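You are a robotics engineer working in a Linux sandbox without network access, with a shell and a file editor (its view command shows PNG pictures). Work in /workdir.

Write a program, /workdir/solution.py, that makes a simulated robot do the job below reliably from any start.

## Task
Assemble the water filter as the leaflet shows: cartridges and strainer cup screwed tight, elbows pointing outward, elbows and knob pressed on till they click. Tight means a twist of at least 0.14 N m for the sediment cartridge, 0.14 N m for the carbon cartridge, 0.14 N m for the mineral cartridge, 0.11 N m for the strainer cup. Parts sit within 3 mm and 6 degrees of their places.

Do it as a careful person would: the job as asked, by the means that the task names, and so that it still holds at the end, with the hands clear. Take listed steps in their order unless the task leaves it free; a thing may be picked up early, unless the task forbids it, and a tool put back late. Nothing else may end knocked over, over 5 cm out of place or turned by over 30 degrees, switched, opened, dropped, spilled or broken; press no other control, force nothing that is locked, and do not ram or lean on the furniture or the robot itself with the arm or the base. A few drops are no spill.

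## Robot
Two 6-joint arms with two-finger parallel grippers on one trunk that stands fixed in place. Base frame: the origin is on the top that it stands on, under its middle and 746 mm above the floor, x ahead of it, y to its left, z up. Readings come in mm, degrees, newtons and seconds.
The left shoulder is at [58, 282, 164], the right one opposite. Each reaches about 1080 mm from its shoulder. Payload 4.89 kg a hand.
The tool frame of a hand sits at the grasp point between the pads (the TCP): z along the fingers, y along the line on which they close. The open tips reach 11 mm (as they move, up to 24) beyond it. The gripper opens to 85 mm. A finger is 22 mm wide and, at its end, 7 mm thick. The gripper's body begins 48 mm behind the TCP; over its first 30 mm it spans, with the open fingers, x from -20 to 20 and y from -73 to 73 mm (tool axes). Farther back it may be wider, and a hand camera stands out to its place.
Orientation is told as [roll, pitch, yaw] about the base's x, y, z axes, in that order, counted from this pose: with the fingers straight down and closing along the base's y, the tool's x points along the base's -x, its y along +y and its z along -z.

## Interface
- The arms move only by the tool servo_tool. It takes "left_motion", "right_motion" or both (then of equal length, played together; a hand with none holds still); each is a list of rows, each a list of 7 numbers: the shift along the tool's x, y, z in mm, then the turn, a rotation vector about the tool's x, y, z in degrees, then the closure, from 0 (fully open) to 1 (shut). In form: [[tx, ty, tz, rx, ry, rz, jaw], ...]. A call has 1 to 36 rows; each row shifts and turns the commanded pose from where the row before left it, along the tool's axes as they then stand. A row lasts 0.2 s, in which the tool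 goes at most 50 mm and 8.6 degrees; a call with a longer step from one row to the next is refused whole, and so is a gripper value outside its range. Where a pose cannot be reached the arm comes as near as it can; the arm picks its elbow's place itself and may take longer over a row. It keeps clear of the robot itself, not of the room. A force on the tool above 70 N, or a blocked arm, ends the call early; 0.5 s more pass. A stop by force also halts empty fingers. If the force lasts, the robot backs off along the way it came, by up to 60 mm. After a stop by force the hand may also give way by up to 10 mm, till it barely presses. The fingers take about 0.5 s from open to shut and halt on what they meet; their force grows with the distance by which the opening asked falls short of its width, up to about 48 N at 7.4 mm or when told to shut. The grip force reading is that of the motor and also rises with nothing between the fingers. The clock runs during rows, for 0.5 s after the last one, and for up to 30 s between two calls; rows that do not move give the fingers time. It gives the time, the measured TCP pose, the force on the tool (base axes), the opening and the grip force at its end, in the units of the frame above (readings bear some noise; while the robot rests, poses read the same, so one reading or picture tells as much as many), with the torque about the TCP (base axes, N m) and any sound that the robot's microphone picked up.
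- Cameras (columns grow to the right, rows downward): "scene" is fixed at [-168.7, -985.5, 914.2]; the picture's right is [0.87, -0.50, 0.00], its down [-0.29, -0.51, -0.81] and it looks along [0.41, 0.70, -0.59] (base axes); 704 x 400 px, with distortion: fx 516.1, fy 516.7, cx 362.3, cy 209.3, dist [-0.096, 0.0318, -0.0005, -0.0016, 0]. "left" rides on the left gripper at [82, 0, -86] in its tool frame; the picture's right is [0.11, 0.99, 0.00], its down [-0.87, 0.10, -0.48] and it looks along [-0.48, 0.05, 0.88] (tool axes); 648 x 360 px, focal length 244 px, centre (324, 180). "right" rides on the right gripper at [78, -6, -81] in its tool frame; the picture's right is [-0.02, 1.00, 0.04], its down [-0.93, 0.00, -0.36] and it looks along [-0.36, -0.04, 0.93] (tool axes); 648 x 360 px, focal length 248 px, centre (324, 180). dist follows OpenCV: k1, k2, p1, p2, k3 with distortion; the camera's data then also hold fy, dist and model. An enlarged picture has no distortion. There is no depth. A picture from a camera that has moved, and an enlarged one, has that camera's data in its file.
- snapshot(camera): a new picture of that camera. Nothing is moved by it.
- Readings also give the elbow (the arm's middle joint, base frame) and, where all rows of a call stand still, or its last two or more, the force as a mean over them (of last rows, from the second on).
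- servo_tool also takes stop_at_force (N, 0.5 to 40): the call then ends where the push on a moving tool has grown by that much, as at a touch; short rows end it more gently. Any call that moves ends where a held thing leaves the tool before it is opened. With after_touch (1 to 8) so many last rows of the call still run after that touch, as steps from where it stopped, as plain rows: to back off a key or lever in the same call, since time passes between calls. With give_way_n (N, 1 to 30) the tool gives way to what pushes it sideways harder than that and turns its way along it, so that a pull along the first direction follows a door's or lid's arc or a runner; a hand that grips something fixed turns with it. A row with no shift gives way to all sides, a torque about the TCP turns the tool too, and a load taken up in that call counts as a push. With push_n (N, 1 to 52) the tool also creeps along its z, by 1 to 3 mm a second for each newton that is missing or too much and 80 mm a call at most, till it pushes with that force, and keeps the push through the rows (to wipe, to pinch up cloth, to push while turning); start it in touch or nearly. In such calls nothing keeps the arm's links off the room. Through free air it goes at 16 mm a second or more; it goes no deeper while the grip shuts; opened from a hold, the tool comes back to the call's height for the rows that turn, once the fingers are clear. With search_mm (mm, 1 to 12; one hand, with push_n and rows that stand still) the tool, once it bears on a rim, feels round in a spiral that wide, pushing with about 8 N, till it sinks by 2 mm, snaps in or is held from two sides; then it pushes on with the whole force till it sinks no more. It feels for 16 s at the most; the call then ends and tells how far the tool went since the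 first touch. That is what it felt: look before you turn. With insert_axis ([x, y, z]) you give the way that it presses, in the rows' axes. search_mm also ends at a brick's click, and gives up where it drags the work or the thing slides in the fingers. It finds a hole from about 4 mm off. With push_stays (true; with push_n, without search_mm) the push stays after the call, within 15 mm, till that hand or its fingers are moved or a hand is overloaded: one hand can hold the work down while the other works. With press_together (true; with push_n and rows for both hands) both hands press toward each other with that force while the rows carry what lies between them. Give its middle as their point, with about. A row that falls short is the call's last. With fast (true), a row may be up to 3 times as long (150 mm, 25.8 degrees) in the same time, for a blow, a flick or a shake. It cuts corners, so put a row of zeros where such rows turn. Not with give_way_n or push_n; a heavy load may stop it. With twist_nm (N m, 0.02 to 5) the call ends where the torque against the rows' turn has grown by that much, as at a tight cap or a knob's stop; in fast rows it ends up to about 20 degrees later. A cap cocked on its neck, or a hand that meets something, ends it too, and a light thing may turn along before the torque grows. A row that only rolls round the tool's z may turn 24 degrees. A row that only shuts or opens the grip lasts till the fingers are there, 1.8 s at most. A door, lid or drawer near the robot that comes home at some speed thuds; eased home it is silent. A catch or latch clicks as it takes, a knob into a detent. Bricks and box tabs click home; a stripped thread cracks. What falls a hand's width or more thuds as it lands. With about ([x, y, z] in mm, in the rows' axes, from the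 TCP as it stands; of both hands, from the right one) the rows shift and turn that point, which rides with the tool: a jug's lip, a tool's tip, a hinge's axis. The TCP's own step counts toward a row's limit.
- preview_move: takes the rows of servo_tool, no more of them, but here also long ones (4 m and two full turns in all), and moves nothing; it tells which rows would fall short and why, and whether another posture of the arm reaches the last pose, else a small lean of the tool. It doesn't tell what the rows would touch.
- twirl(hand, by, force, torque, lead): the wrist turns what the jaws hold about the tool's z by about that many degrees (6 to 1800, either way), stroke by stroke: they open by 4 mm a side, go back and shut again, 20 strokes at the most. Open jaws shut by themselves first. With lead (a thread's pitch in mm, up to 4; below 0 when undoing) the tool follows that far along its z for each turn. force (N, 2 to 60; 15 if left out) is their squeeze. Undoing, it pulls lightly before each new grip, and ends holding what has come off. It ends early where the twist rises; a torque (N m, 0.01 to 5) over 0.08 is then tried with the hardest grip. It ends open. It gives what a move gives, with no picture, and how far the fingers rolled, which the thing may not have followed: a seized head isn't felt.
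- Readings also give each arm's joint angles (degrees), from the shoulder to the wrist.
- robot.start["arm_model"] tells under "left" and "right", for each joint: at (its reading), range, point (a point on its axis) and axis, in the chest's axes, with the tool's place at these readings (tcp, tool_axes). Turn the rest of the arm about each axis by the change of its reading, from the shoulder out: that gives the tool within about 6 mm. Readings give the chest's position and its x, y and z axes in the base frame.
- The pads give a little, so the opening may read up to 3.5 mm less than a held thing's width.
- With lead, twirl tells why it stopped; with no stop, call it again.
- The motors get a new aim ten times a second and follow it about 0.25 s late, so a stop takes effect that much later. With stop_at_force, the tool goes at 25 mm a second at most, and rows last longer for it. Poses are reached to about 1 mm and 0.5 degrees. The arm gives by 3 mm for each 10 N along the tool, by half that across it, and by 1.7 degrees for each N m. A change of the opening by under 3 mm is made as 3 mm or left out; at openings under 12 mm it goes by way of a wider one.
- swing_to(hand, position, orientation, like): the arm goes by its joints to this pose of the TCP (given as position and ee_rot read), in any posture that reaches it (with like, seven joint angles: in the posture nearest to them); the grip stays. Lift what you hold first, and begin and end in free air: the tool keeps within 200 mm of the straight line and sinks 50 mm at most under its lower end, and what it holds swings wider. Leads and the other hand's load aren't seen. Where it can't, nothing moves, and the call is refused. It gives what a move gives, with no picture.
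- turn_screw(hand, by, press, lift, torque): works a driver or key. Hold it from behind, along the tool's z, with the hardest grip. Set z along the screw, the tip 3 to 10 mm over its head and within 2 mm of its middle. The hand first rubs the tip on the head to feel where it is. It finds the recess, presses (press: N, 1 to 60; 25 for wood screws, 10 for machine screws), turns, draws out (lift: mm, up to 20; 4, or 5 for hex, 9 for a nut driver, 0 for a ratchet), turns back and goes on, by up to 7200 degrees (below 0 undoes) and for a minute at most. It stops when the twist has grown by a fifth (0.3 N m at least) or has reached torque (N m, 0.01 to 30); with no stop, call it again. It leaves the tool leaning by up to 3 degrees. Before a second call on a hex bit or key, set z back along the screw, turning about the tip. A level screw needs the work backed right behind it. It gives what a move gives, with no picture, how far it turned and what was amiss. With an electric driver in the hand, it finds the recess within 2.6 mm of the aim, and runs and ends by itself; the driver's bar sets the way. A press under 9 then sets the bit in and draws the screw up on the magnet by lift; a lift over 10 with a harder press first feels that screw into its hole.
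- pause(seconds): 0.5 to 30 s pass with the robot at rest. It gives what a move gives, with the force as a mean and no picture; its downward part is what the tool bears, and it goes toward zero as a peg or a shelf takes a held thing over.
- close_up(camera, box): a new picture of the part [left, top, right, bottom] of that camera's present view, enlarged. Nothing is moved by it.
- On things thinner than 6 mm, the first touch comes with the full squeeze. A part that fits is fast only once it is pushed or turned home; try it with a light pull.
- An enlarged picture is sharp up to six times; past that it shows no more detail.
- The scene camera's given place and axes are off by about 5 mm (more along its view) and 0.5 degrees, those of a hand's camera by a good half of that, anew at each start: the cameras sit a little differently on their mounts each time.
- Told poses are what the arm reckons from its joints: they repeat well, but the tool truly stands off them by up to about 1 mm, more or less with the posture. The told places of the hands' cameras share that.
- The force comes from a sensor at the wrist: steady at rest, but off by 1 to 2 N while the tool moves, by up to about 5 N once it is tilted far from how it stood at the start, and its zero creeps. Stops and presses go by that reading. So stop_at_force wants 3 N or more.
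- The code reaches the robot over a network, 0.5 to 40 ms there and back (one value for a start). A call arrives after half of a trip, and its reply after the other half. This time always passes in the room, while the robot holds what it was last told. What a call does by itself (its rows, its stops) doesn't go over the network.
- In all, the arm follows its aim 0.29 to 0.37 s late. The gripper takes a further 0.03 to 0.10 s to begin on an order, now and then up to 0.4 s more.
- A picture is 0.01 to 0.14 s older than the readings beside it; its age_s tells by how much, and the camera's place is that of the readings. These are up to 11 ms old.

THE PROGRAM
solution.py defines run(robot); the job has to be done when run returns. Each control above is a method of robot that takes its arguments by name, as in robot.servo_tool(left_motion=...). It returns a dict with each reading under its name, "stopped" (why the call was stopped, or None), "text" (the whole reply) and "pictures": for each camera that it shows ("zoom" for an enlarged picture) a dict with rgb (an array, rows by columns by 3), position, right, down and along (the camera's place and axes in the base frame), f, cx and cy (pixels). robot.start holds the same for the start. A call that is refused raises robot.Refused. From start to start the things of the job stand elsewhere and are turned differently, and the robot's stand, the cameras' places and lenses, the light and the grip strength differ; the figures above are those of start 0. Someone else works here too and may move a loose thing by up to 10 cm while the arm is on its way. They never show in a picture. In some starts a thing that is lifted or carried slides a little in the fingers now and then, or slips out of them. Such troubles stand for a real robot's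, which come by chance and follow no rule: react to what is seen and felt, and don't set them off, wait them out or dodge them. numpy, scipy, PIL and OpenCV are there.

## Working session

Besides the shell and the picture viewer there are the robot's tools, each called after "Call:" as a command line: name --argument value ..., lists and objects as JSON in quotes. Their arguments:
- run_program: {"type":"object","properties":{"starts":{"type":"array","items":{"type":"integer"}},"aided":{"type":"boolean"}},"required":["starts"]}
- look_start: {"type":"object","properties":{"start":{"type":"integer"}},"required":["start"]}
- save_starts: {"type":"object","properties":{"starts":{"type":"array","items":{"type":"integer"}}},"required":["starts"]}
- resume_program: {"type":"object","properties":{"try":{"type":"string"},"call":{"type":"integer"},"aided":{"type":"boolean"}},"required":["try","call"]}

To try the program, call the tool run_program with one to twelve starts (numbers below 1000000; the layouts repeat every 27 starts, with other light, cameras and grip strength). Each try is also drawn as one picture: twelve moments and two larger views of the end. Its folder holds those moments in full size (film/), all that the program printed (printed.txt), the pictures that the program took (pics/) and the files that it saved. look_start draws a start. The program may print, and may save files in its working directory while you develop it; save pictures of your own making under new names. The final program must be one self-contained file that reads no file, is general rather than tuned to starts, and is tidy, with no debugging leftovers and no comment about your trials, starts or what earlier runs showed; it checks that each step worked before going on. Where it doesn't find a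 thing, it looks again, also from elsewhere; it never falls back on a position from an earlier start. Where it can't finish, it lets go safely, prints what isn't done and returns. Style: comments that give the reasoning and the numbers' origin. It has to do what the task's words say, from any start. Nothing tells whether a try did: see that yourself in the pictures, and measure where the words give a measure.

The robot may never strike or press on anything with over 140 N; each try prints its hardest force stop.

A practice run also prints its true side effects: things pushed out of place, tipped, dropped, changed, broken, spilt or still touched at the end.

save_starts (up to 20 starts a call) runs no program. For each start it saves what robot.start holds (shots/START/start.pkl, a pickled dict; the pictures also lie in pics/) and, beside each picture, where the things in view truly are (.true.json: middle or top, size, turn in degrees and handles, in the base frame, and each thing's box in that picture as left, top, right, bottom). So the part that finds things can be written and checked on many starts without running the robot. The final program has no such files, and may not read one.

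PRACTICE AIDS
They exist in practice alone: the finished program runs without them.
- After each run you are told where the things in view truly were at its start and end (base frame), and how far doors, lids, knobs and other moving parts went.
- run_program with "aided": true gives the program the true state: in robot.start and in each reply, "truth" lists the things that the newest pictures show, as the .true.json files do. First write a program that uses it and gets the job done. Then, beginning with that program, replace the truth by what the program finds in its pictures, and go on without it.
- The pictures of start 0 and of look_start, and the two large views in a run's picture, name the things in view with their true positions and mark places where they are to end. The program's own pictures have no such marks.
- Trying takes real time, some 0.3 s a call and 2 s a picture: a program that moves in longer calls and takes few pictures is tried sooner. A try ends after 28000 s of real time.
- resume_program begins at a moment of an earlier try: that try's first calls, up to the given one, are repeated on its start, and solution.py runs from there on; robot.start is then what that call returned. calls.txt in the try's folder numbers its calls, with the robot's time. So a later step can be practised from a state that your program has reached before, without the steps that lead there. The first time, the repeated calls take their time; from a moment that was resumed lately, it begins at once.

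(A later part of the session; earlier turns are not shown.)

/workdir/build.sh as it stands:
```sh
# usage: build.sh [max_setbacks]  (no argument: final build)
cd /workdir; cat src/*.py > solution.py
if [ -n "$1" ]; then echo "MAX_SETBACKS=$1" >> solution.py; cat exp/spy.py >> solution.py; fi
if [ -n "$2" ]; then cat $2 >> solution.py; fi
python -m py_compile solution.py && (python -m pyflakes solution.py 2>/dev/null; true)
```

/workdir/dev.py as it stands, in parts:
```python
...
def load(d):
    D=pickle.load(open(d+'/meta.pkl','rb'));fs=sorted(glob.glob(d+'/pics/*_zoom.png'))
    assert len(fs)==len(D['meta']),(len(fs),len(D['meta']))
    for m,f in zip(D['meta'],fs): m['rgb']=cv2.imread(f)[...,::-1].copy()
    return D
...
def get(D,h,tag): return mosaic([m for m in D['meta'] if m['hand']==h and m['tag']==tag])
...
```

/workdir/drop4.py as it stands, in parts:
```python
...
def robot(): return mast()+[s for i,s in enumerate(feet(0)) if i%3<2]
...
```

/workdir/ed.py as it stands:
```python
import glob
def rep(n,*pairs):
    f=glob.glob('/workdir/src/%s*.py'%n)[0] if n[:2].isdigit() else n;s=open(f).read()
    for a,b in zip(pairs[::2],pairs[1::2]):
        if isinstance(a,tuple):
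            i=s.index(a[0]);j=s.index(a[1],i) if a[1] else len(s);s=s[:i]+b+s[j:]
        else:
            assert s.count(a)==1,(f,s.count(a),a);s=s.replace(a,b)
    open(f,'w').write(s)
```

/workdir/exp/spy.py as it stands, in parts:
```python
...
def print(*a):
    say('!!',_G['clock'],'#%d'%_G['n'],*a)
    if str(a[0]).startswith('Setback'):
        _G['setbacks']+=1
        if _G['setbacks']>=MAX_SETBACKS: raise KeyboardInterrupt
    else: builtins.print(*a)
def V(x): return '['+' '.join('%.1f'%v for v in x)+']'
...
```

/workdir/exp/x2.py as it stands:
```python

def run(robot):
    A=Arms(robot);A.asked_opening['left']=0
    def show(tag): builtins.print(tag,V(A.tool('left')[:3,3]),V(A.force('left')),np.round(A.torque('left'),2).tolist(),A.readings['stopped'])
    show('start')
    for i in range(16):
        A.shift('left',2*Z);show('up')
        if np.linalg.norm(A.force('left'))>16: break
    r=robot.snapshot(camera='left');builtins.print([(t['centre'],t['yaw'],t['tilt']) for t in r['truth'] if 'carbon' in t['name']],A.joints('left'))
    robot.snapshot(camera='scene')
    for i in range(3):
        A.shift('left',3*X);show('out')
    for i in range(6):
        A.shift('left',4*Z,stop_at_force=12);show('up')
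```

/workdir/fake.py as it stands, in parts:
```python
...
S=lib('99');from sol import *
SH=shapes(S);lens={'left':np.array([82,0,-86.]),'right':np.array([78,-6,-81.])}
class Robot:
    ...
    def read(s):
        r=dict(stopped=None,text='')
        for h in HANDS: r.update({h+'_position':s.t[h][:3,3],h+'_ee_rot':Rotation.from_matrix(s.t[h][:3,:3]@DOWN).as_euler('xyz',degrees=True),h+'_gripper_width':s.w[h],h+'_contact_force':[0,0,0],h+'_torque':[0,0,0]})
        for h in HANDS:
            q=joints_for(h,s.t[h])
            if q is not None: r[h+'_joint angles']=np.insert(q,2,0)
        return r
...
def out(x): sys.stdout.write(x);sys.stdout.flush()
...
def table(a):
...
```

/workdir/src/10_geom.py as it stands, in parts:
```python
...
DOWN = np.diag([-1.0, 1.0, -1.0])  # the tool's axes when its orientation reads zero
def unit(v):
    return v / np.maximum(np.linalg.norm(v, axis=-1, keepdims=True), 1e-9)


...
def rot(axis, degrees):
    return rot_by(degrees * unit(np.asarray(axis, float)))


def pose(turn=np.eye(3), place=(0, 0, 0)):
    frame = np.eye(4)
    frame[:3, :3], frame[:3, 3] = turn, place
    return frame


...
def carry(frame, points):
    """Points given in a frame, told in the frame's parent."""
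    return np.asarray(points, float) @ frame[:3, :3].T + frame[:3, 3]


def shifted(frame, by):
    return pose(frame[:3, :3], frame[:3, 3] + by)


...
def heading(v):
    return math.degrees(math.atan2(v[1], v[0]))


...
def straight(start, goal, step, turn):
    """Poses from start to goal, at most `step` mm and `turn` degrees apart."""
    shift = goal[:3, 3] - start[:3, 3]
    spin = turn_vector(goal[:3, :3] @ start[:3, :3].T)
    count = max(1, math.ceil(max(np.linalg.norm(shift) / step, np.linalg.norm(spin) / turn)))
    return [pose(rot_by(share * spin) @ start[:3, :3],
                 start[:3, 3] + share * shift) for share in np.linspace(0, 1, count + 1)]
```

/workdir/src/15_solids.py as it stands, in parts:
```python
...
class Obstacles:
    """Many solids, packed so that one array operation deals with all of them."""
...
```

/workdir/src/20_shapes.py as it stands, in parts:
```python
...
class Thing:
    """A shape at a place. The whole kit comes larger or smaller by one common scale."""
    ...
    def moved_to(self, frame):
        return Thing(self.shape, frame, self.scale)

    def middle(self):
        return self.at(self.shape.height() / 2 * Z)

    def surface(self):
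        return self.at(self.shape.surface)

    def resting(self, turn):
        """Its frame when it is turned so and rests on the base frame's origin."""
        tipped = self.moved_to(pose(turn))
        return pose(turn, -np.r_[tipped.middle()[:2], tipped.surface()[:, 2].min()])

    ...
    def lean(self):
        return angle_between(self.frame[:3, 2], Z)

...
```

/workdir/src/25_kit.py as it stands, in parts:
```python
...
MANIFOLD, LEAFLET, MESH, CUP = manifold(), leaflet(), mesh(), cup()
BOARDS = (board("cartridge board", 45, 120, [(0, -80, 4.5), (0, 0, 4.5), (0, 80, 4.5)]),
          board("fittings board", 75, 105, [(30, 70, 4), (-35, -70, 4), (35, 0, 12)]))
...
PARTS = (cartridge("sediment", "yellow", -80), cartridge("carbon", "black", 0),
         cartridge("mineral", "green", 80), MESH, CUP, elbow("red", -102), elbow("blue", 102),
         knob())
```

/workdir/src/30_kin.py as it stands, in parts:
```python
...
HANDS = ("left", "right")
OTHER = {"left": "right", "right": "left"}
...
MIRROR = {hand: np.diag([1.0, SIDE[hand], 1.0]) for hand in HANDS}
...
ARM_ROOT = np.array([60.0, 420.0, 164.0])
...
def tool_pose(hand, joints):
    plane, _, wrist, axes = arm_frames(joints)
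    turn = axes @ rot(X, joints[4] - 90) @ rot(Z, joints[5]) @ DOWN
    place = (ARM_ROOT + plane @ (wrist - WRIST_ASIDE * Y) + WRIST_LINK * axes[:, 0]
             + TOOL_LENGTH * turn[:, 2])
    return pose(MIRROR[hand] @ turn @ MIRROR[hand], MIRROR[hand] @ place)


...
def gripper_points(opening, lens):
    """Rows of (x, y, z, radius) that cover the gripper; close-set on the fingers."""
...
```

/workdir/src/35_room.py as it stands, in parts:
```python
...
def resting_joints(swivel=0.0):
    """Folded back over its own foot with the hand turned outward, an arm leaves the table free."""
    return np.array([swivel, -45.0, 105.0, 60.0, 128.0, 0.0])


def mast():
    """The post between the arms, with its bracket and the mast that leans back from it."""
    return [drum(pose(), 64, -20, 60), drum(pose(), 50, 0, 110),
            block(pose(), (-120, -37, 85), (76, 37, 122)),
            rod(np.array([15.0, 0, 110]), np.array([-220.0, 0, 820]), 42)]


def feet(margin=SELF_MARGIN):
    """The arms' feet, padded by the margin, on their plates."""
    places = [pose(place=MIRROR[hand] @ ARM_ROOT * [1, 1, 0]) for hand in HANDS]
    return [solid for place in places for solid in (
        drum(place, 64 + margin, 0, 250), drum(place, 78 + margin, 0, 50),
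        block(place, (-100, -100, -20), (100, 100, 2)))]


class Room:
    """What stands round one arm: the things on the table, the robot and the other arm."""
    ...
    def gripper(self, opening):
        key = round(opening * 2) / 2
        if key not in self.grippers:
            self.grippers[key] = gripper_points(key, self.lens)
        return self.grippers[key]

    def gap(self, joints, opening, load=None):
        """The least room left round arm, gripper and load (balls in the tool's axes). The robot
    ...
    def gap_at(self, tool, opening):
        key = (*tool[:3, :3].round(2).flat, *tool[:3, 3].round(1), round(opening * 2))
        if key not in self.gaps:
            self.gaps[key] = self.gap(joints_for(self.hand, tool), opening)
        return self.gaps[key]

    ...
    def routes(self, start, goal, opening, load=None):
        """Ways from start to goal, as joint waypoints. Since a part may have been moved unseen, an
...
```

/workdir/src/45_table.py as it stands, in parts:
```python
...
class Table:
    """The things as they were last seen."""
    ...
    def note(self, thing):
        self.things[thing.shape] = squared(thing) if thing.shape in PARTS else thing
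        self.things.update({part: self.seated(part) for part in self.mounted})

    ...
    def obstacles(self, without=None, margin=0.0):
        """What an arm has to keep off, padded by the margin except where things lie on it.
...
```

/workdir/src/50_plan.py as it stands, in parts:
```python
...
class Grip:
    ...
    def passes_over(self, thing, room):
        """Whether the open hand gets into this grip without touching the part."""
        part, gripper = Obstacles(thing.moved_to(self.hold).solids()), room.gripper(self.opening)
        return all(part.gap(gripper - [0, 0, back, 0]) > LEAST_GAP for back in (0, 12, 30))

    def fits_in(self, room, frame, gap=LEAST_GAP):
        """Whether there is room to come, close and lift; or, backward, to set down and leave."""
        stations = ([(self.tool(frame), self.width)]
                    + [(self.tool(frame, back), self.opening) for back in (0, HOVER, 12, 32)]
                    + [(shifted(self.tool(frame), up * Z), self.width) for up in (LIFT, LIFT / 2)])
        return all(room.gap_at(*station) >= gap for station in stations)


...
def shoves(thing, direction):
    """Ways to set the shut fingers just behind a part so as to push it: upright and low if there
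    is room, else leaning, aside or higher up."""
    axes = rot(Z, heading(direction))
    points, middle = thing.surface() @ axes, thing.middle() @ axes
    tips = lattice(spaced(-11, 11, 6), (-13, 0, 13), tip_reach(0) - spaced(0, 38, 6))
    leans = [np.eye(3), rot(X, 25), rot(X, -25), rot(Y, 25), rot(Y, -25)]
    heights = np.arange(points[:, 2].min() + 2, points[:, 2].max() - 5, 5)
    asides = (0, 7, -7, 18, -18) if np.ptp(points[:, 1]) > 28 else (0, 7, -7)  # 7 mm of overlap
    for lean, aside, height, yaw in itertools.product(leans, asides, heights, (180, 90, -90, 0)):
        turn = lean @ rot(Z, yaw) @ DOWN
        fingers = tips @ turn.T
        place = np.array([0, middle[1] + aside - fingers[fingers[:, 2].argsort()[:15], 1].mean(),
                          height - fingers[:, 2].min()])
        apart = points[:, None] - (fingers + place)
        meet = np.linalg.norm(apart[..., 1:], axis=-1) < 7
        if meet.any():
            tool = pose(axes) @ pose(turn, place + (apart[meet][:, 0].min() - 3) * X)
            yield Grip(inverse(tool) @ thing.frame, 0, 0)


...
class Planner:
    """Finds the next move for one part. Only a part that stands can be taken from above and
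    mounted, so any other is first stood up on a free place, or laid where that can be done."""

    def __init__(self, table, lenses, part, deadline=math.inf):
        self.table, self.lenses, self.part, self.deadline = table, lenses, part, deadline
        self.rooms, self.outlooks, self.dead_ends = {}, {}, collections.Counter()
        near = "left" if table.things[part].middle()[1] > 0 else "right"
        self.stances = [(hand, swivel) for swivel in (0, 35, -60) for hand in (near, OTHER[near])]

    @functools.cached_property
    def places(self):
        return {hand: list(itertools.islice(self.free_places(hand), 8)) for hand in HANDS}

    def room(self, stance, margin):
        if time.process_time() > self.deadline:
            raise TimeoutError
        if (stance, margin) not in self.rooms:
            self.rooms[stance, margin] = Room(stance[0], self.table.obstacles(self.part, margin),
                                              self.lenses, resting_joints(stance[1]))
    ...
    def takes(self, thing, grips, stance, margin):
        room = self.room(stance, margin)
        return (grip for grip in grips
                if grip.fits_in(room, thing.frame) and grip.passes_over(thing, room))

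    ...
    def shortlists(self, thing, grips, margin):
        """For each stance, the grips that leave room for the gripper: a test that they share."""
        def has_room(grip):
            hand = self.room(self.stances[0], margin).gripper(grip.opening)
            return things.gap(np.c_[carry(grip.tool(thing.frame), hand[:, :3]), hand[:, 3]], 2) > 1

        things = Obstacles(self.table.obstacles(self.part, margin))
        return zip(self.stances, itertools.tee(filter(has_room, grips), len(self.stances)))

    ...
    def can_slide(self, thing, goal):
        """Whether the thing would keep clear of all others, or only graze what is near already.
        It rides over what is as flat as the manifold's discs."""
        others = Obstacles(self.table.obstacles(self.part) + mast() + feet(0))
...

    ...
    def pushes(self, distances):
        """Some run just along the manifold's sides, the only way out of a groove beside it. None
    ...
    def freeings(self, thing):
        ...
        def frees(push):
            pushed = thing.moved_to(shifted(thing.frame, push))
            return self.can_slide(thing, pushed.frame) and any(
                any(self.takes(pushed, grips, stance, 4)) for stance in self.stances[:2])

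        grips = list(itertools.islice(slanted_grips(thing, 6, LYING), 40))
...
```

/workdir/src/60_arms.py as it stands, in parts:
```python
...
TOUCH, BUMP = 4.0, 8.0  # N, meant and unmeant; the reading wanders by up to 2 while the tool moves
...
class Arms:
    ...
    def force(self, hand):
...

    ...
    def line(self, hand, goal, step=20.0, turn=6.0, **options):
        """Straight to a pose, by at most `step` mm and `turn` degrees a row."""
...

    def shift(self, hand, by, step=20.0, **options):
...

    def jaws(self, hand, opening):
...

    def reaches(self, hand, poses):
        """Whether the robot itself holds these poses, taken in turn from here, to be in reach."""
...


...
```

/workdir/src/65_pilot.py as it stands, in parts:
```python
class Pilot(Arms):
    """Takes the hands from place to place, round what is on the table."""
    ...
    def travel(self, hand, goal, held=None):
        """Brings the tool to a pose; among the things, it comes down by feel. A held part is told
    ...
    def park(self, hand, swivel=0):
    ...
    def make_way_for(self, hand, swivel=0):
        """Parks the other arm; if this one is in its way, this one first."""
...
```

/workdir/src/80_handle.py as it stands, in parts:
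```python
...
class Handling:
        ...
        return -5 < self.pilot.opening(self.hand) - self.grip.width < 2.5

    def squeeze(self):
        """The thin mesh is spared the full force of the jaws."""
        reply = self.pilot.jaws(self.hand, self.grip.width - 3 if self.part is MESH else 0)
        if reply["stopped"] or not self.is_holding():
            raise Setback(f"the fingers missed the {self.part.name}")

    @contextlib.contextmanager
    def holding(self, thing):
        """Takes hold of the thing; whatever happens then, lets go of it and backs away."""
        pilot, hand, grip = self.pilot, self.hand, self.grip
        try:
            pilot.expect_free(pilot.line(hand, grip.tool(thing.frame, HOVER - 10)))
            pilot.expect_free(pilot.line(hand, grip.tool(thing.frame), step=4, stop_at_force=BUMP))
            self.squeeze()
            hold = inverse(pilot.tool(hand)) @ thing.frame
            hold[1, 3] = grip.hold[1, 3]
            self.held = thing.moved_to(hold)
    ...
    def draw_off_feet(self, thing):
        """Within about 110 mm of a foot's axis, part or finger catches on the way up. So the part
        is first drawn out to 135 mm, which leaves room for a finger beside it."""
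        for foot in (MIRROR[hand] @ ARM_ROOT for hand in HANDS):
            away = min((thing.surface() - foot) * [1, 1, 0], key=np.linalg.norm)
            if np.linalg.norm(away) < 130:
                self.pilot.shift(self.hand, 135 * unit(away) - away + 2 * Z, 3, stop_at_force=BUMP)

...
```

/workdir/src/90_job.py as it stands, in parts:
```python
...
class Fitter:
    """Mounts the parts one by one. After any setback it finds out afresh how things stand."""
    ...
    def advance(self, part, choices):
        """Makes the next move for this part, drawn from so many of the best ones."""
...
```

View /workdir/runs/067_start649/film.png

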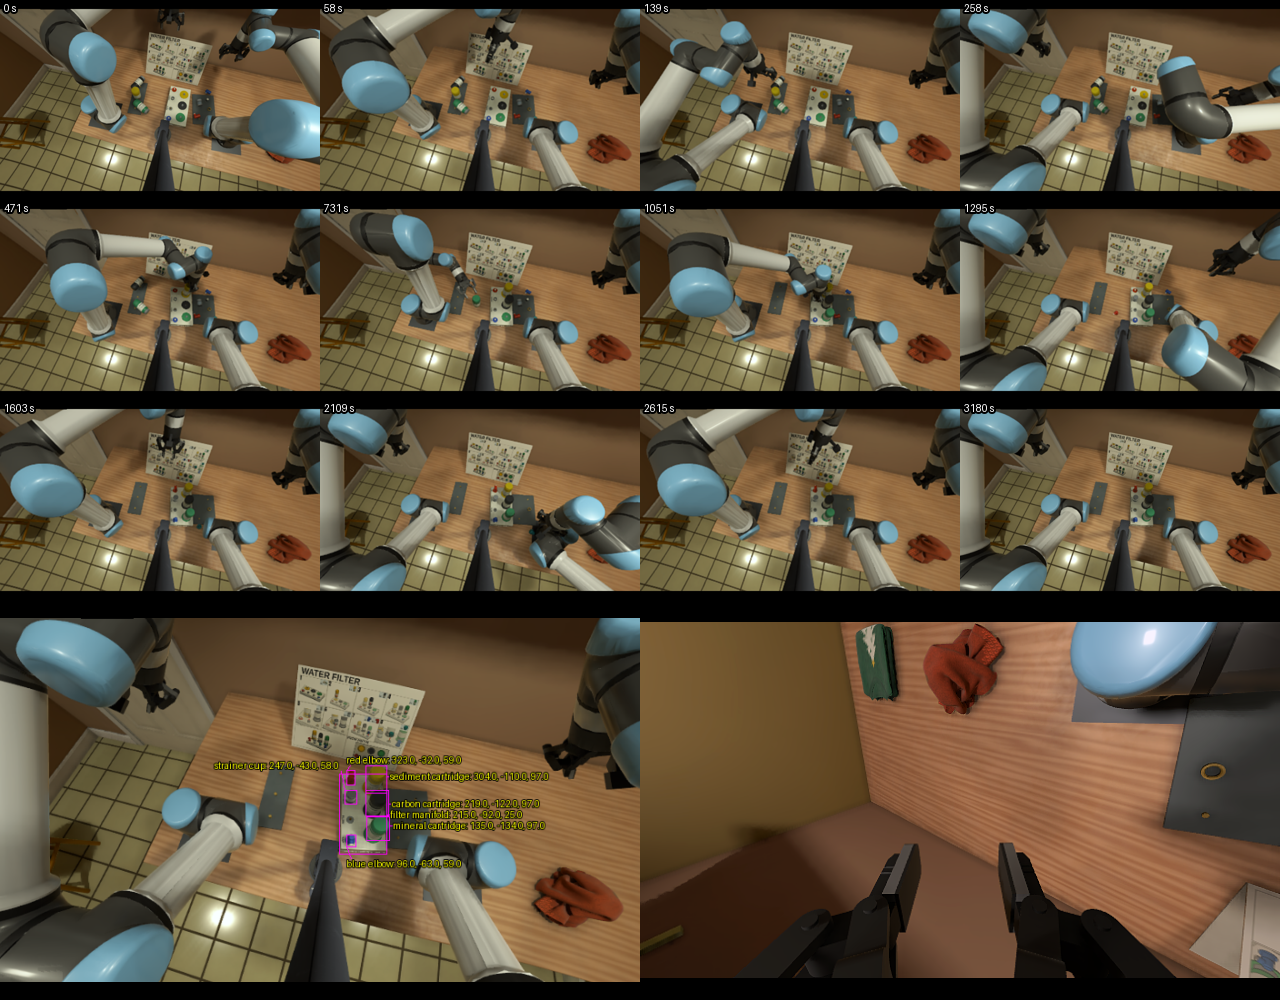

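```bash
cd /workdir && export OMP_NUM_THREADS=1 OPENBLAS_NUM_THREADS=1; for r in 884,912 1046,1052 1111,1135; do sed -n ${r}p runs/067_start649/calls.txt | awk '{printf "%s:%s:%s ", $1,$2,substr($4,1,4)}'; echo; done; python t44.py 067_start649 191 892 1040 1043 1046 1173; python - <<'EOF'
from fake import *
for L in range(27):
    T=table(str(L))
    for p in PARTS:
        d=min(np.linalg.norm((T.things[p].surface()-MIRROR[h]@ARM_ROOT)[:,:2],axis=1).min() for h in HANDS)
        if d<150: out('%d %s %.0f lean %.0f\n'%(L,p.name,d,T.things[p].lean()))
EOF
```

```text
884:1556.2:clos 885:1556.2:clos 886:1556.6:clos 887:1560.4:serv 888:1560.6:prev 889:1568.5:serv 890:1569.4:serv 891:1575.8:serv 892:1575.8:clos 893:1577.2:serv 894:1581.1:serv 895:1582.4:serv 896:1584.5:serv 897:1587.0:serv 898:1587.3:prev 899:1591.4:serv 900:1592.7:serv 901:1595.0:serv 902:1595.1:prev 903:1598.6:serv 904:1598.7:prev 905:1602.8:serv 906:1602.8:clos 907:1602.8:clos 908:1605.6:prev 909:1609.5:serv 910:1609.5:clos 911:1609.5:clos 912:1609.5:clos 
1046:1750.2:clos 1047:1780.2:prev 1048:1783.5:serv 1049:1783.6:prev 1050:1787.7:serv 1051:1787.7:clos 1052:1787.7:clos 
1111:1832.9:clos 1112:1862.9:prev 1113:1866.1:serv 1114:1866.2:prev 1115:1870.3:serv 1116:1870.3:clos 1117:1870.3:clos 1118:1873.0:prev 1119:1876.9:serv 1120:1876.9:clos 1121:1876.9:clos 1122:1877.0:clos 1123:1877.0:clos 1124:1877.0:clos 1125:1877.0:clos 1126:1877.2:prev 1127:1879.9:serv 1128:1879.9:clos 1129:1879.9:clos 1130:1879.9:clos 1131:1880.0:clos 1132:1880.0:clos 1133:1880.0:clos 1134:1880.1:prev 1135:1882.7:serv 
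191 [ 209. -206.  349.]
892 [ 295. -254.  134.]
1040 [ -51. -346.  343.]
1043 [ 118. -202.  342.]
1046 [  -3. -224.  343.]
1173 [ 118. -193.  339.]
1 flow knob 120 lean 0
2 mineral cartridge 132 lean 98
3 flow knob 145 lean 0
8 mineral cartridge 139 lean 90
10 mineral cartridge 104 lean 90
11 flow knob 127 lean 0
16 flow knob 141 lean 0
17 mineral cartridge 116 lean 90
17 flow knob 146 lean 0
19 sediment cartridge 127 lean 89
```

View /tmp/o.png

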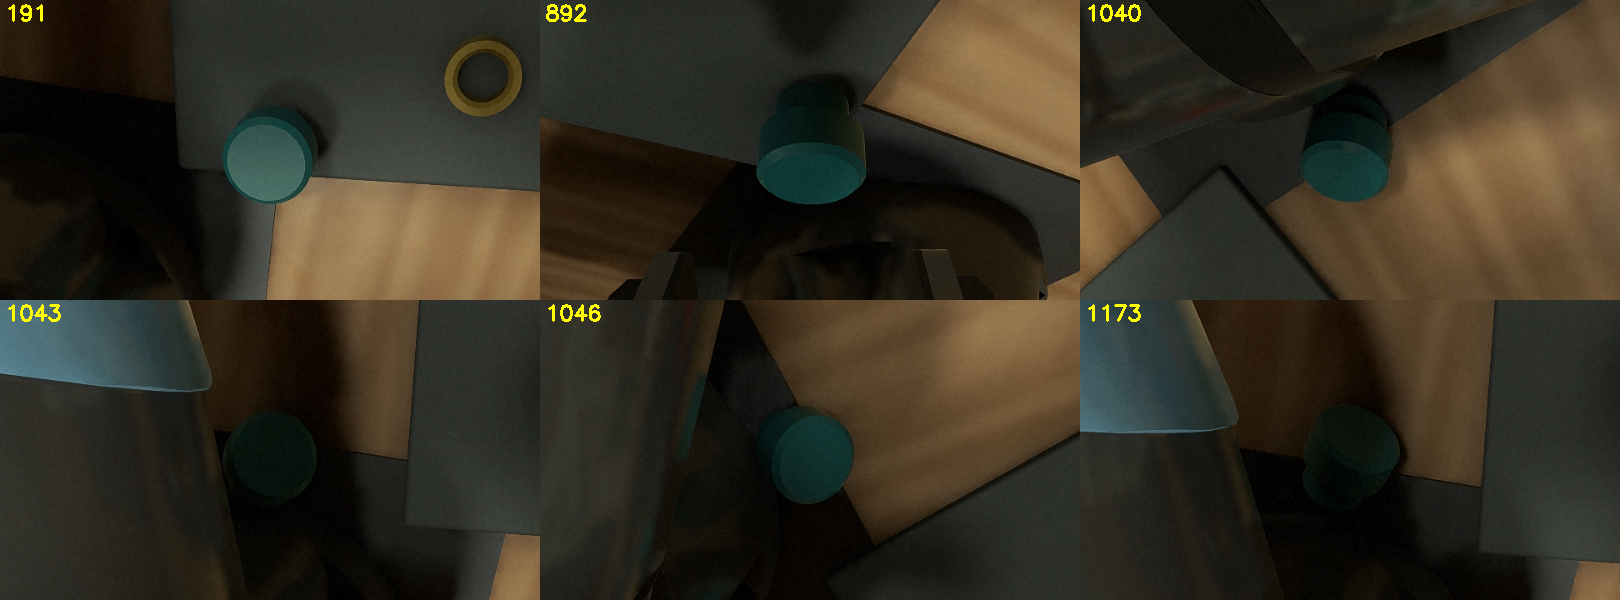

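```bash
cd /workdir && export OMP_NUM_THREADS=1 OPENBLAS_NUM_THREADS=1
cat > t47.py <<'EOF'
from fake import *
def t649(lean=45,xy=(69,-316)):
    T=table('1');p=PARTS[7];b=T.things[MANIFOLD];T.mounted=list(PARTS[:7]);T.note(b.moved_to(pose(rot(Z,-172),(215,-92,-1))))
    t=T.things[p];T.note(t.moved_to(shifted(t.resting(rot(Z,-15)@rot(X,-lean)),[*xy,-1])));return T,p
if __name__=='__main__':
    T,p=t649();t=T.things[p];out(str(t.middle())+'\n')
    # which tool orientations put the shut tips at the knob's outer side
    P=Planner(T,lens,p)
    for hand in HANDS:
      for sw in ((0,35,-60,75,110,-100) if hand=='left' else (0,)):
        room=P.room((hand,sw),0);ok=[]
        for tilt in (0,25,45,60,72):
          for az in range(0,360,30):
            for yaw in (0,90,180,270):
                R=rot(Z,az)@rot(Y,tilt)@rot(Z,yaw)@DOWN
                tool=pose(R,np.array([69,-300,14])-24*R[:,2])
                if room.gap_at(tool,0)>1.3: ok.append((tilt,az,yaw,int(room.gap_at(tool@pose(place=-65*Z),0)>1.3),int(room.gap_at(shifted(tool,30*Z),0)>1.3)))
        out('%s %d %s\n'%(hand,sw,' '.join('%d/%d/%d:%d%d'%o for o in ok)))
EOF
python t47.py
```

```text
[  69.   -316.     17.08]
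left 0 
left 35 
left -60 
left 75 25/30/90:01 25/30/180:11 25/30/270:11 25/60/90:11 25/60/270:11 25/90/90:01 25/90/180:01 25/90/270:01 45/0/270:11
left 110 25/30/90:01 25/30/180:11 25/30/270:11 25/60/90:11 25/60/270:11 25/90/90:01 25/90/180:01 25/90/270:01 25/150/90:11 45/0/270:11
left -100 25/60/90:00 25/60/270:00 25/90/90:01 25/90/180:01 25/90/270:01 25/150/90:11
right 0 45/120/0:01 45/120/90:01 45/120/180:01 45/120/270:01 60/150/90:11 60/150/270:11
```

```bash
cd /workdir && export OMP_NUM_THREADS=1 OPENBLAS_NUM_THREADS=1; python - <<'EOF'
from ed import rep
rep('50','''        self.stances = [(hand, swivel) for swivel in (0, 35, -60) for hand in (near, OTHER[near])]''','''        self.stances = [(hand, swivel) for swivel in SWIVELS for hand in (near, OTHER[near])]''',
'''ALLOWANCES = ((4, 6), (1.5, 4), (0, 3), (-4, 2.5))
''','''ALLOWANCES = ((4, 6), (1.5, 4), (0, 3), (-4, 2.5))
SWIVELS = (0, 35, -60, 75)  # of the resting arm, whose shoulder overhangs the table beside its foot
''')
EOF
cat > t48.py <<'EOF'
from drop4 import *
from t47 import t649
T,p=t649()
for h in HANDS:
    room=Room(h,T.obstacles(),lens,resting_joints())
    for sw in (35,60,75,90,110): out('%s %d %s gap %.0f route %s\n'%(h,sw,tool_pose(h,resting_joints(sw))[:3,3],room.gap(resting_joints(sw),85),len(next(room.routes(resting_joints(),resting_joints(sw),85),[]))))
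for lean,xy in ((45,(69,-316)),(20,(70,-322)),(72,(69,-316)),(0,(70,-322))):
    T,p=t649(lean,xy);R=Robot();F=Fitter(R);F.table.__dict__=T.__dict__;G['p']=None;G['t']=t0=time.process_time()
    try:
        for _ in range(5):
            F.advance(p,0);out(str(F.table.things[p].middle()[:2].round()))
            if p in F.table.mounted: out(' ok');break
        else: out(' LOOP')
    except Setback as e: out(' FAIL '+p.name[:4])
    out(' %.0fs\n'%(time.process_time()-t0))
EOF
timeout 560 python t48.py
```

```text
left 35 [182.43 352.57 469.82] gap 20 route 4
left 60 [142.46 307.15 469.82] gap 20 route 4
left 75 [110.45 289.65 469.82] gap 20 route 4
left 90 [ 74.99 281.04 469.82] gap 20 route 4
left 110 [ 26.56 284.29 469.82] gap 20 route 4
right 35 [ 182.43 -352.57  469.82] gap 20 route 4
right 60 [ 142.46 -307.15  469.82] gap 20 route 4
right 75 [ 110.45 -289.65  469.82] gap 20 route 4
right 90 [  74.99 -281.04  469.82] gap 20 route 4
right 110 [  26.56 -284.29  469.82] gap 20 route 4
 fl:L75SLIDE[55s]45@165[  28. -305.]Rs[200.  80.]L[171. -53.] ok 59s
 fl:L75SLIDE[110s]12@-172[  61. -323.]L75SLIDE[113s]11@-14[  69. -325.] FAIL flow 345s
 fl:L75SLIDE[47s]24@165[  49. -311.]L75SLIDE[34s]24@165[  28. -305.]L75s[200.  80.]L[171. -53.] ok 85s
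```

```bash
cd /workdir && export OMP_NUM_THREADS=1 OPENBLAS_NUM_THREADS=1; python - <<'EOF'
import pickle
tb={k:(v[0].round(4).tolist(),float(v[1])) for k,v in pickle.load(open('tables/7.pkl','rb')).items()}
open('exp/x2.py','w').write('''
_TB=%r
def run(robot):
    T=Table();T.surveyed=True;SH={s.name:s for s in(MANIFOLD,LEAFLET,*BOARDS,*PARTS)}
    for k,v in _TB.items(): T.note(Thing(SH[k],np.array(v[0]),v[1]))
    if 'left' not in robot.start.get('pictures',{}): robot.start['pictures']={h:robot.snapshot(camera=h)['pictures'][h] for h in HANDS}
    P=Pilot(robot,T);P.make_way_for('left');P.jaws('left',0);c=np.array([60,-420,0.])
    for sw,az in ((75,90),(75,45),(75,10),(0,45),(0,10),(-100,90),(-60,10)):
        try: P.park('left');P.make_way_for('left',sw)
        except Setback as e: builtins.print(sw,e);continue
        room=P.room('left');u=rot(Z,az)@X;res=[]
        for z in (14,30,46,62,80):
            for tilt,daz,yaw in itertools.product((65,55,45,35,25),(0,20,-20,40,-40),(90,270,180)):
                R=rot(Z,az+daz)@rot(Y,tilt)@rot(Z,yaw)@DOWN
                at=lambda r:pose(R,c+r*u+z*Z-24*R[:,2])
                if all(room.gap_at(at(r),0)>2 for r in (140,125,112)): break
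            else: res.append('%%d:none'%%z);continue
            try: P.travel('left',at(140))
            except Setback as e: res.append('%%d:noway'%%z);continue
            short=next((r for r in (110,100,92,84) if not P.reaches('left',[at(r)])),0)
            r=P.line('left',at(84),step=2,stop_at_force=4)
            g=gripper_points(0,P.lenses['left']);q=carry(P.tool('left'),g[g[:,3]==0,:3])-c;rr=np.linalg.norm(q[:,:2],axis=1)
            res.append('z%%d t%%d: r%%.0f@%%.0f %%s sh%%d F%%s'%%(z,tilt,rr.min(),q[rr.argmin(),2],'STOP' if r['stopped'] else 'free',short,V(P.force('left'))))
            P.line('left',at(140),step=10)
        builtins.print('swivel',sw,'az',az,' | '.join(res))
'''%tb)
EOF
sh build.sh 4 exp/x2.py; sed -n 1,8p runs/067_start655/calls.txt; python - <<'EOF'
from fake import *
import builtins
S.builtins=builtins;S.V=lambda x:''
exec(open('exp/x2.py').read(),S.__dict__);S.run(Robot())
EOF
```

```text
1 1.3 s servo_tool
2 2.9 s servo_tool
3 5.0 s servo_tool
4 7.0 s servo_tool
5 7.1 s preview_move
6 10.4 s servo_tool
7 10.4 s preview_move
8 13.3 s servo_tool
swivel 75 az 90 14:none | z30 t55: r74@39 free sh0 F | z46 t55: r74@52 free sh0 F | z62 t65: r75@68 free sh0 F | z80 t65: r75@86 free sh0 F
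swivel 75 az 45 z14 t55: r77@20 free sh0 F | z30 t65: r75@36 free sh0 F | z46 t65: r78@52 free sh0 F | z62 t65: r81@68 free sh0 F | z80 t65: r81@86 free sh0 F
swivel 75 az 10 z14 t55: r80@20 free sh0 F | z30 t65: r81@36 free sh0 F | z46 t65: r81@52 free sh0 F | z62 t65: r81@68 free sh0 F | z80 t65: r81@86 free sh0 F
swivel 0 az 45 z14 t45: r76@19 free sh0 F | z30 t65: r75@36 free sh0 F | z46 t65: r78@52 free sh0 F | z62 t65: r81@68 free sh0 F | z80 t65: r78@86 free sh0 F
swivel 0 az 10 z14 t55: r80@20 free sh0 F | z30 t65: r81@36 free sh0 F | z46 t65: r81@52 free sh0 F | z62 t65: r81@68 free sh0 F | z80 t65: r81@86 free sh0 F
swivel -100 az 90 14:none | z30 t55: r74@39 free sh0 F | z46 t55: r74@52 free sh0 F | z62 t65: r75@68 free sh0 F | z80 t65: r75@86 free sh0 F
swivel -60 az 10 14:none | 30:none | 46:none | 62:none | 80:none
```

Call:
resume_program --try "067_start655" --call 4

```text
start 655: the program ran to its end; ended at 527 s after 239 calls; force stops 0; side effects: none; picture: runs/068_start655/film.png
truly, at the start (base frame, mm): filter manifold middle [288.0, 72.0, 18.0], turned 75.0 degrees; mesh strainer middle [383.0, -122.0, 18.0], turned 168.0 degrees; sediment cartridge middle [395.0, 320.0, 59.0], turned 76.0 degrees; carbon cartridge middle [309.0, 317.0, 59.0], turned -7.0 degrees; mineral cartridge middle [262.0, 275.0, 27.0], turned 79.0 degrees; strainer cup middle [322.0, -172.0, 19.0], turned 72.0 degrees; red elbow middle [368.0, -229.0, 12.0], turned 78.0 degrees; blue elbow middle [395.0, -181.0, 12.0], turned 173.0 degrees; flow knob middle [263.0, -234.0, 15.0], turned 57.0 degrees; water filter leaflet middle [590.0, 53.0, 125.0], turned -95.0 degrees; fittings board middle [329.0, -177.0, 1.0], turned -93.0 degrees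; cartridge board middle [309.0, 317.0, 1.0], turned -88.0 degrees
truly, at the end (base frame, mm): filter manifold middle [288.0, 72.0, 18.0], turned 75.0 degrees; mesh strainer middle [383.0, -122.0, 18.0], turned 168.0 degrees; sediment cartridge middle [395.0, 320.0, 59.0], turned 76.0 degrees; carbon cartridge middle [309.0, 317.0, 59.0], turned -7.0 degrees; mineral cartridge middle [262.0, 275.0, 27.0], turned 79.0 degrees; strainer cup middle [322.0, -172.0, 19.0], turned 72.0 degrees; red elbow middle [368.0, -229.0, 12.0], turned 78.0 degrees; blue elbow middle [395.0, -181.0, 12.0], turned 173.0 degrees; flow knob middle [263.0, -234.0, 15.0], turned 57.0 degrees
swivel 75 az 90 14:none | z30 t55: r95@38 free sh100 F[-3.4 1.3 -0.8] | z46 t55: r92@52 free sh92 F[-3.3 0.6 -0.2] | z62 t65: r91@67 free sh92 F[-4.3 1.7 -0.9] | z80 t65: r87@86 free sh92 F[-3.1 1.2 -2.0]
swivel 75 az 45 z14 t55: r132@22 STOP sh92 F[-3.1 2.0 -0.3] | z30 t65: r99@34 free sh100 F[-3.6 -1.7 -3.6] | z46 t65: r100@52 free sh100 F[-3.8 0.1 -2.3] | z62 t65: r102@68 free sh100 F[-3.9 1.3 -0.9] | z80 t65: r96@87 free sh92 F[-3.9 1.3 -1.0]
swivel 75 az 10 z14 t55: r89@20 free sh92 F[-3.1 0.5 -2.4] | z30 t65: r99@35 free sh92 F[-4.1 -0.9 -2.8] | z46 t65: r99@51 free sh92 F[-2.7 -0.6 -3.0] | z62 t65: r99@67 free sh92 F[-3.5 -0.4 -3.2] | z80 t65: r86@86 free sh84 F[-3.8 -0.2 -3.1]
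swivel 0 az 45 z14 t45: r93@27 free sh92 F[-2.1 0.8 -0.7] | z30 t65: r100@36 free sh100 F[-3.4 -0.7 -3.8] | z46 t65: r100@52 free sh100 F[-3.4 0.0 -1.8] | z62 t65: r102@68 free sh100 F[-3.2 1.6 -0.5] | z80 t65: r94@86 free sh92 F[-3.3 0.2 -1.4]
swivel 0 az 10 z14 t55: r89@19 free sh84 F[-2.5 0.3 -2.5] | z30 t65: r100@36 free sh92 F[-2.8 -0.2 -3.1] | z46 t65: r99@52 free sh92 F[-2.9 -0.5 -2.8] | z62 t65: r99@67 free sh92 F[-2.9 -1.0 -2.6] | z80 t65: r86@86 free sh84 F[-3.2 -0.8 -3.0]
swivel -100 az 90 14:none | z30 t55: r95@39 free sh100 F[-3.0 1.0 -0.6] | z46 t55: r92@53 free sh92 F[-2.8 1.8 -0.8] | z62 t65: r92@68 free sh92 F[-4.0 1.9 -0.9] | z80 t65: r87@85 free sh92 F[-4.0 1.9 -1.3]
swivel -60 az 10 14:none | 30:none | 46:none | 62:none | 80:none
```

```bash
cd /workdir; export OMP_NUM_THREADS=1 OPENBLAS_NUM_THREADS=1; python - <<'EOF'
from ed import rep
rep('50','''SWIVELS = (0, 35, -60, 75)  # of the resting arm, whose shoulder overhangs the table beside its foot
''','',
('''        near = "left" if table.things[part]''','''
    @functools.cached_property'''),
'''        middle = table.things[part].middle()
        near = "left" if middle[1] > 0 else "right"
        self.stances = [(hand, swivel) for swivel in (0, 35, -60) for hand in (near, OTHER[near])]
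        if math.dist(np.abs(middle[:2]), ARM_ROOT[:2]) < 130:
            self.stances.append((OTHER[near], 75))  # so close to a foot, its shoulder has to go far
''',
'''        things = Obstacles(self.table.obstacles(self.part, margin))
        return zip''','''        things = Obstacles(self.table.obstacles(self.part, margin) + mast() + feet())
        return zip''',
'''    leans = [np.eye(3), rot(X, 25), rot(X, -25), rot(Y, 25), rot(Y, -25)]
''','''    leans = [np.eye(3)] + [rot(axis, 25) for axis in (X, -X, Y, -Y, X + Y, X - Y, Y - X, -X - Y)]
''')
rep('80',('''        """Within about 110 mm of a foot''','''
    @contextlib.contextmanager
    def lifted'''),'''        """Within 100 mm of a foot's axis, part or finger catches on the way up. So the part is
        first drawn out to 118 mm, which leaves room for a finger of 13 mm beside it."""
        for foot in (MIRROR[hand] @ ARM_ROOT for hand in HANDS):
            away = min((thing.surface() - foot) * [1, 1, 0], key=np.linalg.norm)
            if np.linalg.norm(away) < 100:
                self.pilot.shift(self.hand, 118 * unit(away) - away + 2 * Z, 3, stop_at_force=BUMP)
''')
EOF
awk 'length>100' src/*.py; sh build.sh; sed -i '3,6d' t48.py; timeout 560 python t48.py
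```

```text
 fl:L75SLIDE[25s]45@165[  28. -305.]Rs[200.  80.]L[171. -53.] ok 28s
 fl:L75SLIDE[42s]12@165[  61. -320.]L75SLIDE[50s]11@-14[  69. -322.]L75SLIDE[54s]11@-14[  77. -324.]L75SLIDE[52s]25@-14[  98. -329.]L75SLIDE[35s]25@165[  77. -324.] LOOP 234s
 fl:L75SLIDE[22s]25@-172[  47. -319.]L75SLIDE[26s]24@-172[  26. -322.]L75SLIDE[40s]11@-36[  33. -327.]L75SLIDE[46s]12@-149[  25. -331.] FAIL flow 194s
 fl:L75SLIDE[37s]12@165[  61. -320.]L75SLIDE[51s]12@-172[  52. -321.]
```

```bash
cd /workdir && export OMP_NUM_THREADS=1 OPENBLAS_NUM_THREADS=1; cat > t49.py <<'EOF'
from t47 import *
for lean,xy in ((20,(70,-322)),(72,(69,-316))):
    T,p=t649(lean,xy);t=T.things[p];P=Planner(T,lens,p);F=Obstacles(feet())
    for v in P.pushes((45,80)):
        g1=shifted(t.frame,v)
        if not 110<heading(v)%360<200: continue
        for sw in (75,110):
            room=P.room(('left',sw),0);c=collections.Counter()
            for g in shoves(t,v):
                fr=straight(t.frame,g1,12,5);h=room.gripper(0)
                if not all(F.gap(np.c_[carry(g.tool(f),h[:,:3]),h[:,3]],2)>1.3 for f in fr): c['foot']+=1
                elif not g.passes_over(t,room): c['over']+=1
                elif not all(room.gap_at(g.tool(f),0)>1.3 for f in fr): c['path']+=1
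                elif not all(room.gap_at(g.tool(f,b),0)>1.3 for f in fr for b in (65,32)): c['back']+=1
                elif not all(g.fits_in(room,f) for f in fr): c['lift']+=1
                else: c['ok']+=1
            out('%d %.0f@%.0f sw%d can%d %s\n'%(lean,np.linalg.norm(v),heading(v),sw,P.can_slide(t,g1),dict(c)))
EOF
timeout 500 python t49.py
```

```text
20 45@-172 sw75 can0 {'foot': 1080}
20 45@-172 sw110 can0 {'foot': 1080}
20 45@121 sw75 can1 {'foot': 1080}
20 45@121 sw110 can1 {'foot': 1080}
20 45@143 sw75 can1 {'foot': 1080}
20 45@143 sw110 can1 {'foot': 1080}
20 45@165 sw75 can1 {'foot': 1080}
20 45@165 sw110 can1 {'foot': 1080}
20 80@121 sw75 can1 {'foot': 1080}
20 80@121 sw110 can1 {'foot': 1080}
72 45@-172 sw75 can1 {'foot': 1050, 'path': 30}
72 45@-172 sw110 can1 {'foot': 1050, 'path': 20, 'back': 4, 'ok': 6}
72 45@121 sw75 can1 {'foot': 1080}
72 45@121 sw110 can1 {'foot': 1080}
72 45@143 sw75 can1 {'foot': 1080}
72 45@143 sw110 can1 {'foot': 1080}
72 45@165 sw75 can1 {'foot': 1050, 'ok': 15, 'path': 13, 'back': 2}
72 45@165 sw110 can1 {'foot': 1050, 'ok': 15, 'path': 13, 'back': 2}
72 80@121 sw75 can1 {'foot': 1080}
72 80@121 sw110 can1 {'foot': 1080}
```

```bash
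cd /workdir && export OMP_NUM_THREADS=1 OPENBLAS_NUM_THREADS=1; python - <<'EOF'
from ed import rep
rep('50','''        if math.dist(np.abs(middle[:2]), ARM_ROOT[:2]) < 130:
            self.stances.append((OTHER[near], 75))  # so close to a foot, its shoulder has to go far
''','''        if middle[0] < 130 and abs(middle[1]) > 200:  # under a shoulder, which has to swing far off
            self.stances.append((OTHER[near], 75))
''','''                any(self.takes(pushed, grips, stance, 4)) for stance in self.stances[:2])
''','''                any(self.takes(pushed, shortlist, stance, 4))
                for stance, shortlist in self.shortlists(pushed, grips, 4))
''')
EOF
awk 'length>100' src/*.py; sh build.sh; sed -i 's/for lean,xy in .*/for lean,xy in ((45,(69,-316)),(72,(69,-316)),(72,(90,-322)),(0,(60,-310))):/' t48.py; timeout 300 python t48.py; (python drop4.py 0 2 4 6 10 11 12 13 14 16 17 > /tmp/d4.txt 2>&1 &); sleep 240; cat /tmp/d4.txt
```

```text
 fl:L75SLIDE[27s]45@165[  28. -305.]Rs[200.  80.]L[171. -53.] ok 31s
 fl:L75SLIDE[31s]25@7[  91. -313.]L35SLIDE24@142[  74. -300.]L75s[41s][200.  80.]L[171. -53.] ok 80s
 fl:L75SLIDE[23s]11@-14[  98. -324.]L75SLIDE44@143[  65. -299.]L75s[42s][200.  80.]L[171. -53.] ok 72s
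 fl:Rs[200.  80.]L[171. -53.] ok 4s
0 [123 335] se:R35SLIDE[21s]140@-128LsL ok 26s
2 [129 342] mi:R75SLIDE[14s]44@29LsL ok 17s
4 [ 147 -383] st:LSLIDE[71s]12@137LSLIDE[76s]11@159
```

```bash
for i in $(seq 56); do pgrep -f "python drop4" >/dev/null || break; sleep 10; done; cat /tmp/d4.txt
```

```text
0 [123 335] se:R35SLIDE[21s]140@-128LsL ok 26s
2 [129 342] mi:R75SLIDE[14s]44@29LsL ok 17s
4 [ 147 -383] st:LSLIDE[71s]12@137LSLIDE[76s]11@159
```

```bash
cd /workdir; ps aux | grep -c "[d]rop4"; ps aux | grep "[d]rop4" | cut -c1-200; free -m | head -2; cat /tmp/d4.txt
```

```text
1
               total        used        free      shared  buff/cache   available
Mem:            3984         458        3438          13         365        3526
0 [123 335] se:R35SLIDE[21s]140@-128LsL ok 26s
2 [129 342] mi:R75SLIDE[14s]44@29LsL ok 17s
4 [ 147 -383] st:LSLIDE[71s]12@137LSLIDE[76s]11@159
```

```bash
cd /workdir; export OMP_NUM_THREADS=1 OPENBLAS_NUM_THREADS=1; sleep 240; cat /tmp/d4.txt; echo; kill 18287; timeout 330 python drop4.py 6 12 13 14 7 8 11 17
```

```text
0 [123 335] se:R35SLIDE[21s]140@-128LsL ok 26s
2 [129 342] mi:R75SLIDE[14s]44@29LsL ok 17s
4 [ 147 -383] st:LSLIDE[71s]12@137LSLIDE[76s]11@159LSLIDE[71s]12@137LSLIDE[80s]12@137LSLIDE[69s]12@137LSLIDE[74s]12@137 LOOP 442s
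6 [132 347]
6 [132 347] se:R35SLIDE[46s]79@-127LsL ok 50s
12 [123 341] se:R75SLIDE[47s]79@36LlLsL ok 54s
13 [70 60] ca:Ll!4.0LsL ok 10s
14 [159 397] mi:R35SLIDE[30s]140@-95LsL ok 34s
7 [82 40] ca:R35lRsR ok 9s
8 [58 66] mi:LSLIDE[19s]45@114LsL ok 23s
11 [ 141 -374] fl:L35SLIDE[51s]12@148L35SLIDE[52s]11@-98
```

```bash
cd /workdir; export OMP_NUM_THREADS=1 OPENBLAS_NUM_THREADS=1; timeout 570 python fake.py 1 10 17 19 2 8 11 16 5 14
```

```text
1 ma:RSLIDE[34s] se:L ca:RsL mi:LsL me:L st:L35sLarc48 re:L35l!3.0LsL bl:RlRsR fl:RsL => ok 63s
10 se:LsR ca:LsL mi:LlRsR me:R st:RlRsRarc45 re:Rl!4.0RsL bl:Rl!4.0LsL fl:R => ok 30s
17 se:LsL ca:LsL mi:LsL me:R st:RsLarc45 re:RlRsR bl:LsL fl:RsL => ok 21s
19 se:LlLsL ca:LsL mi:LsL me:R st:RsRarc45 re:RsL bl:RlRsR fl:R => ok 21s
2 se:L ca:LsL mi:LlLsL me:R st:RsRarc48 re:RlLsL bl:RlRsR fl:R => ok 23s
8 se:LsL ca:LsL mi:RsR me:R st:RsRarc45 re:Rl!4.0LsR bl:RlLsL fl:R => ok 29s
11 ma:RSLIDE[26s] se:LsL ca:LlLsL mi:LsL me:L35 st:RsRarc48 re:RlLsR35 bl:LsR fl:RsR => ok 49s
16 ma:RSLIDE[48s] se:LsL ca:LsL mi:LsL me:L st:RlRsRarc48 re:LsL bl:RlRsR fl:RsR => ok 69s
5 se:LsL ca:LsL mi:LsL me:R st:RlRsRarc45 re:RlRsR bl:RsL fl:R => ok 18s
14 se:LsL ca:LlLsL mi:LsL me:R st:RsRarc48 re:RsR bl:RlLsR fl:R => ok 22s
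```

```bash
cd /workdir; sh build.sh; cp solution.py old/solution_v13.py; rm -rf old/src_v13; cp -r src old/src_v13; tail -3 solution.py; diff old/solution_v12.py solution.py | grep -c '^>'
```

```text
        print(f"The arms stay where they are: {setback}.")
    missing = ", ".join(part.name for part in fitter.table.loose())
    print(f"Not done: {missing}." if missing else "The filter is assembled.")
12
```

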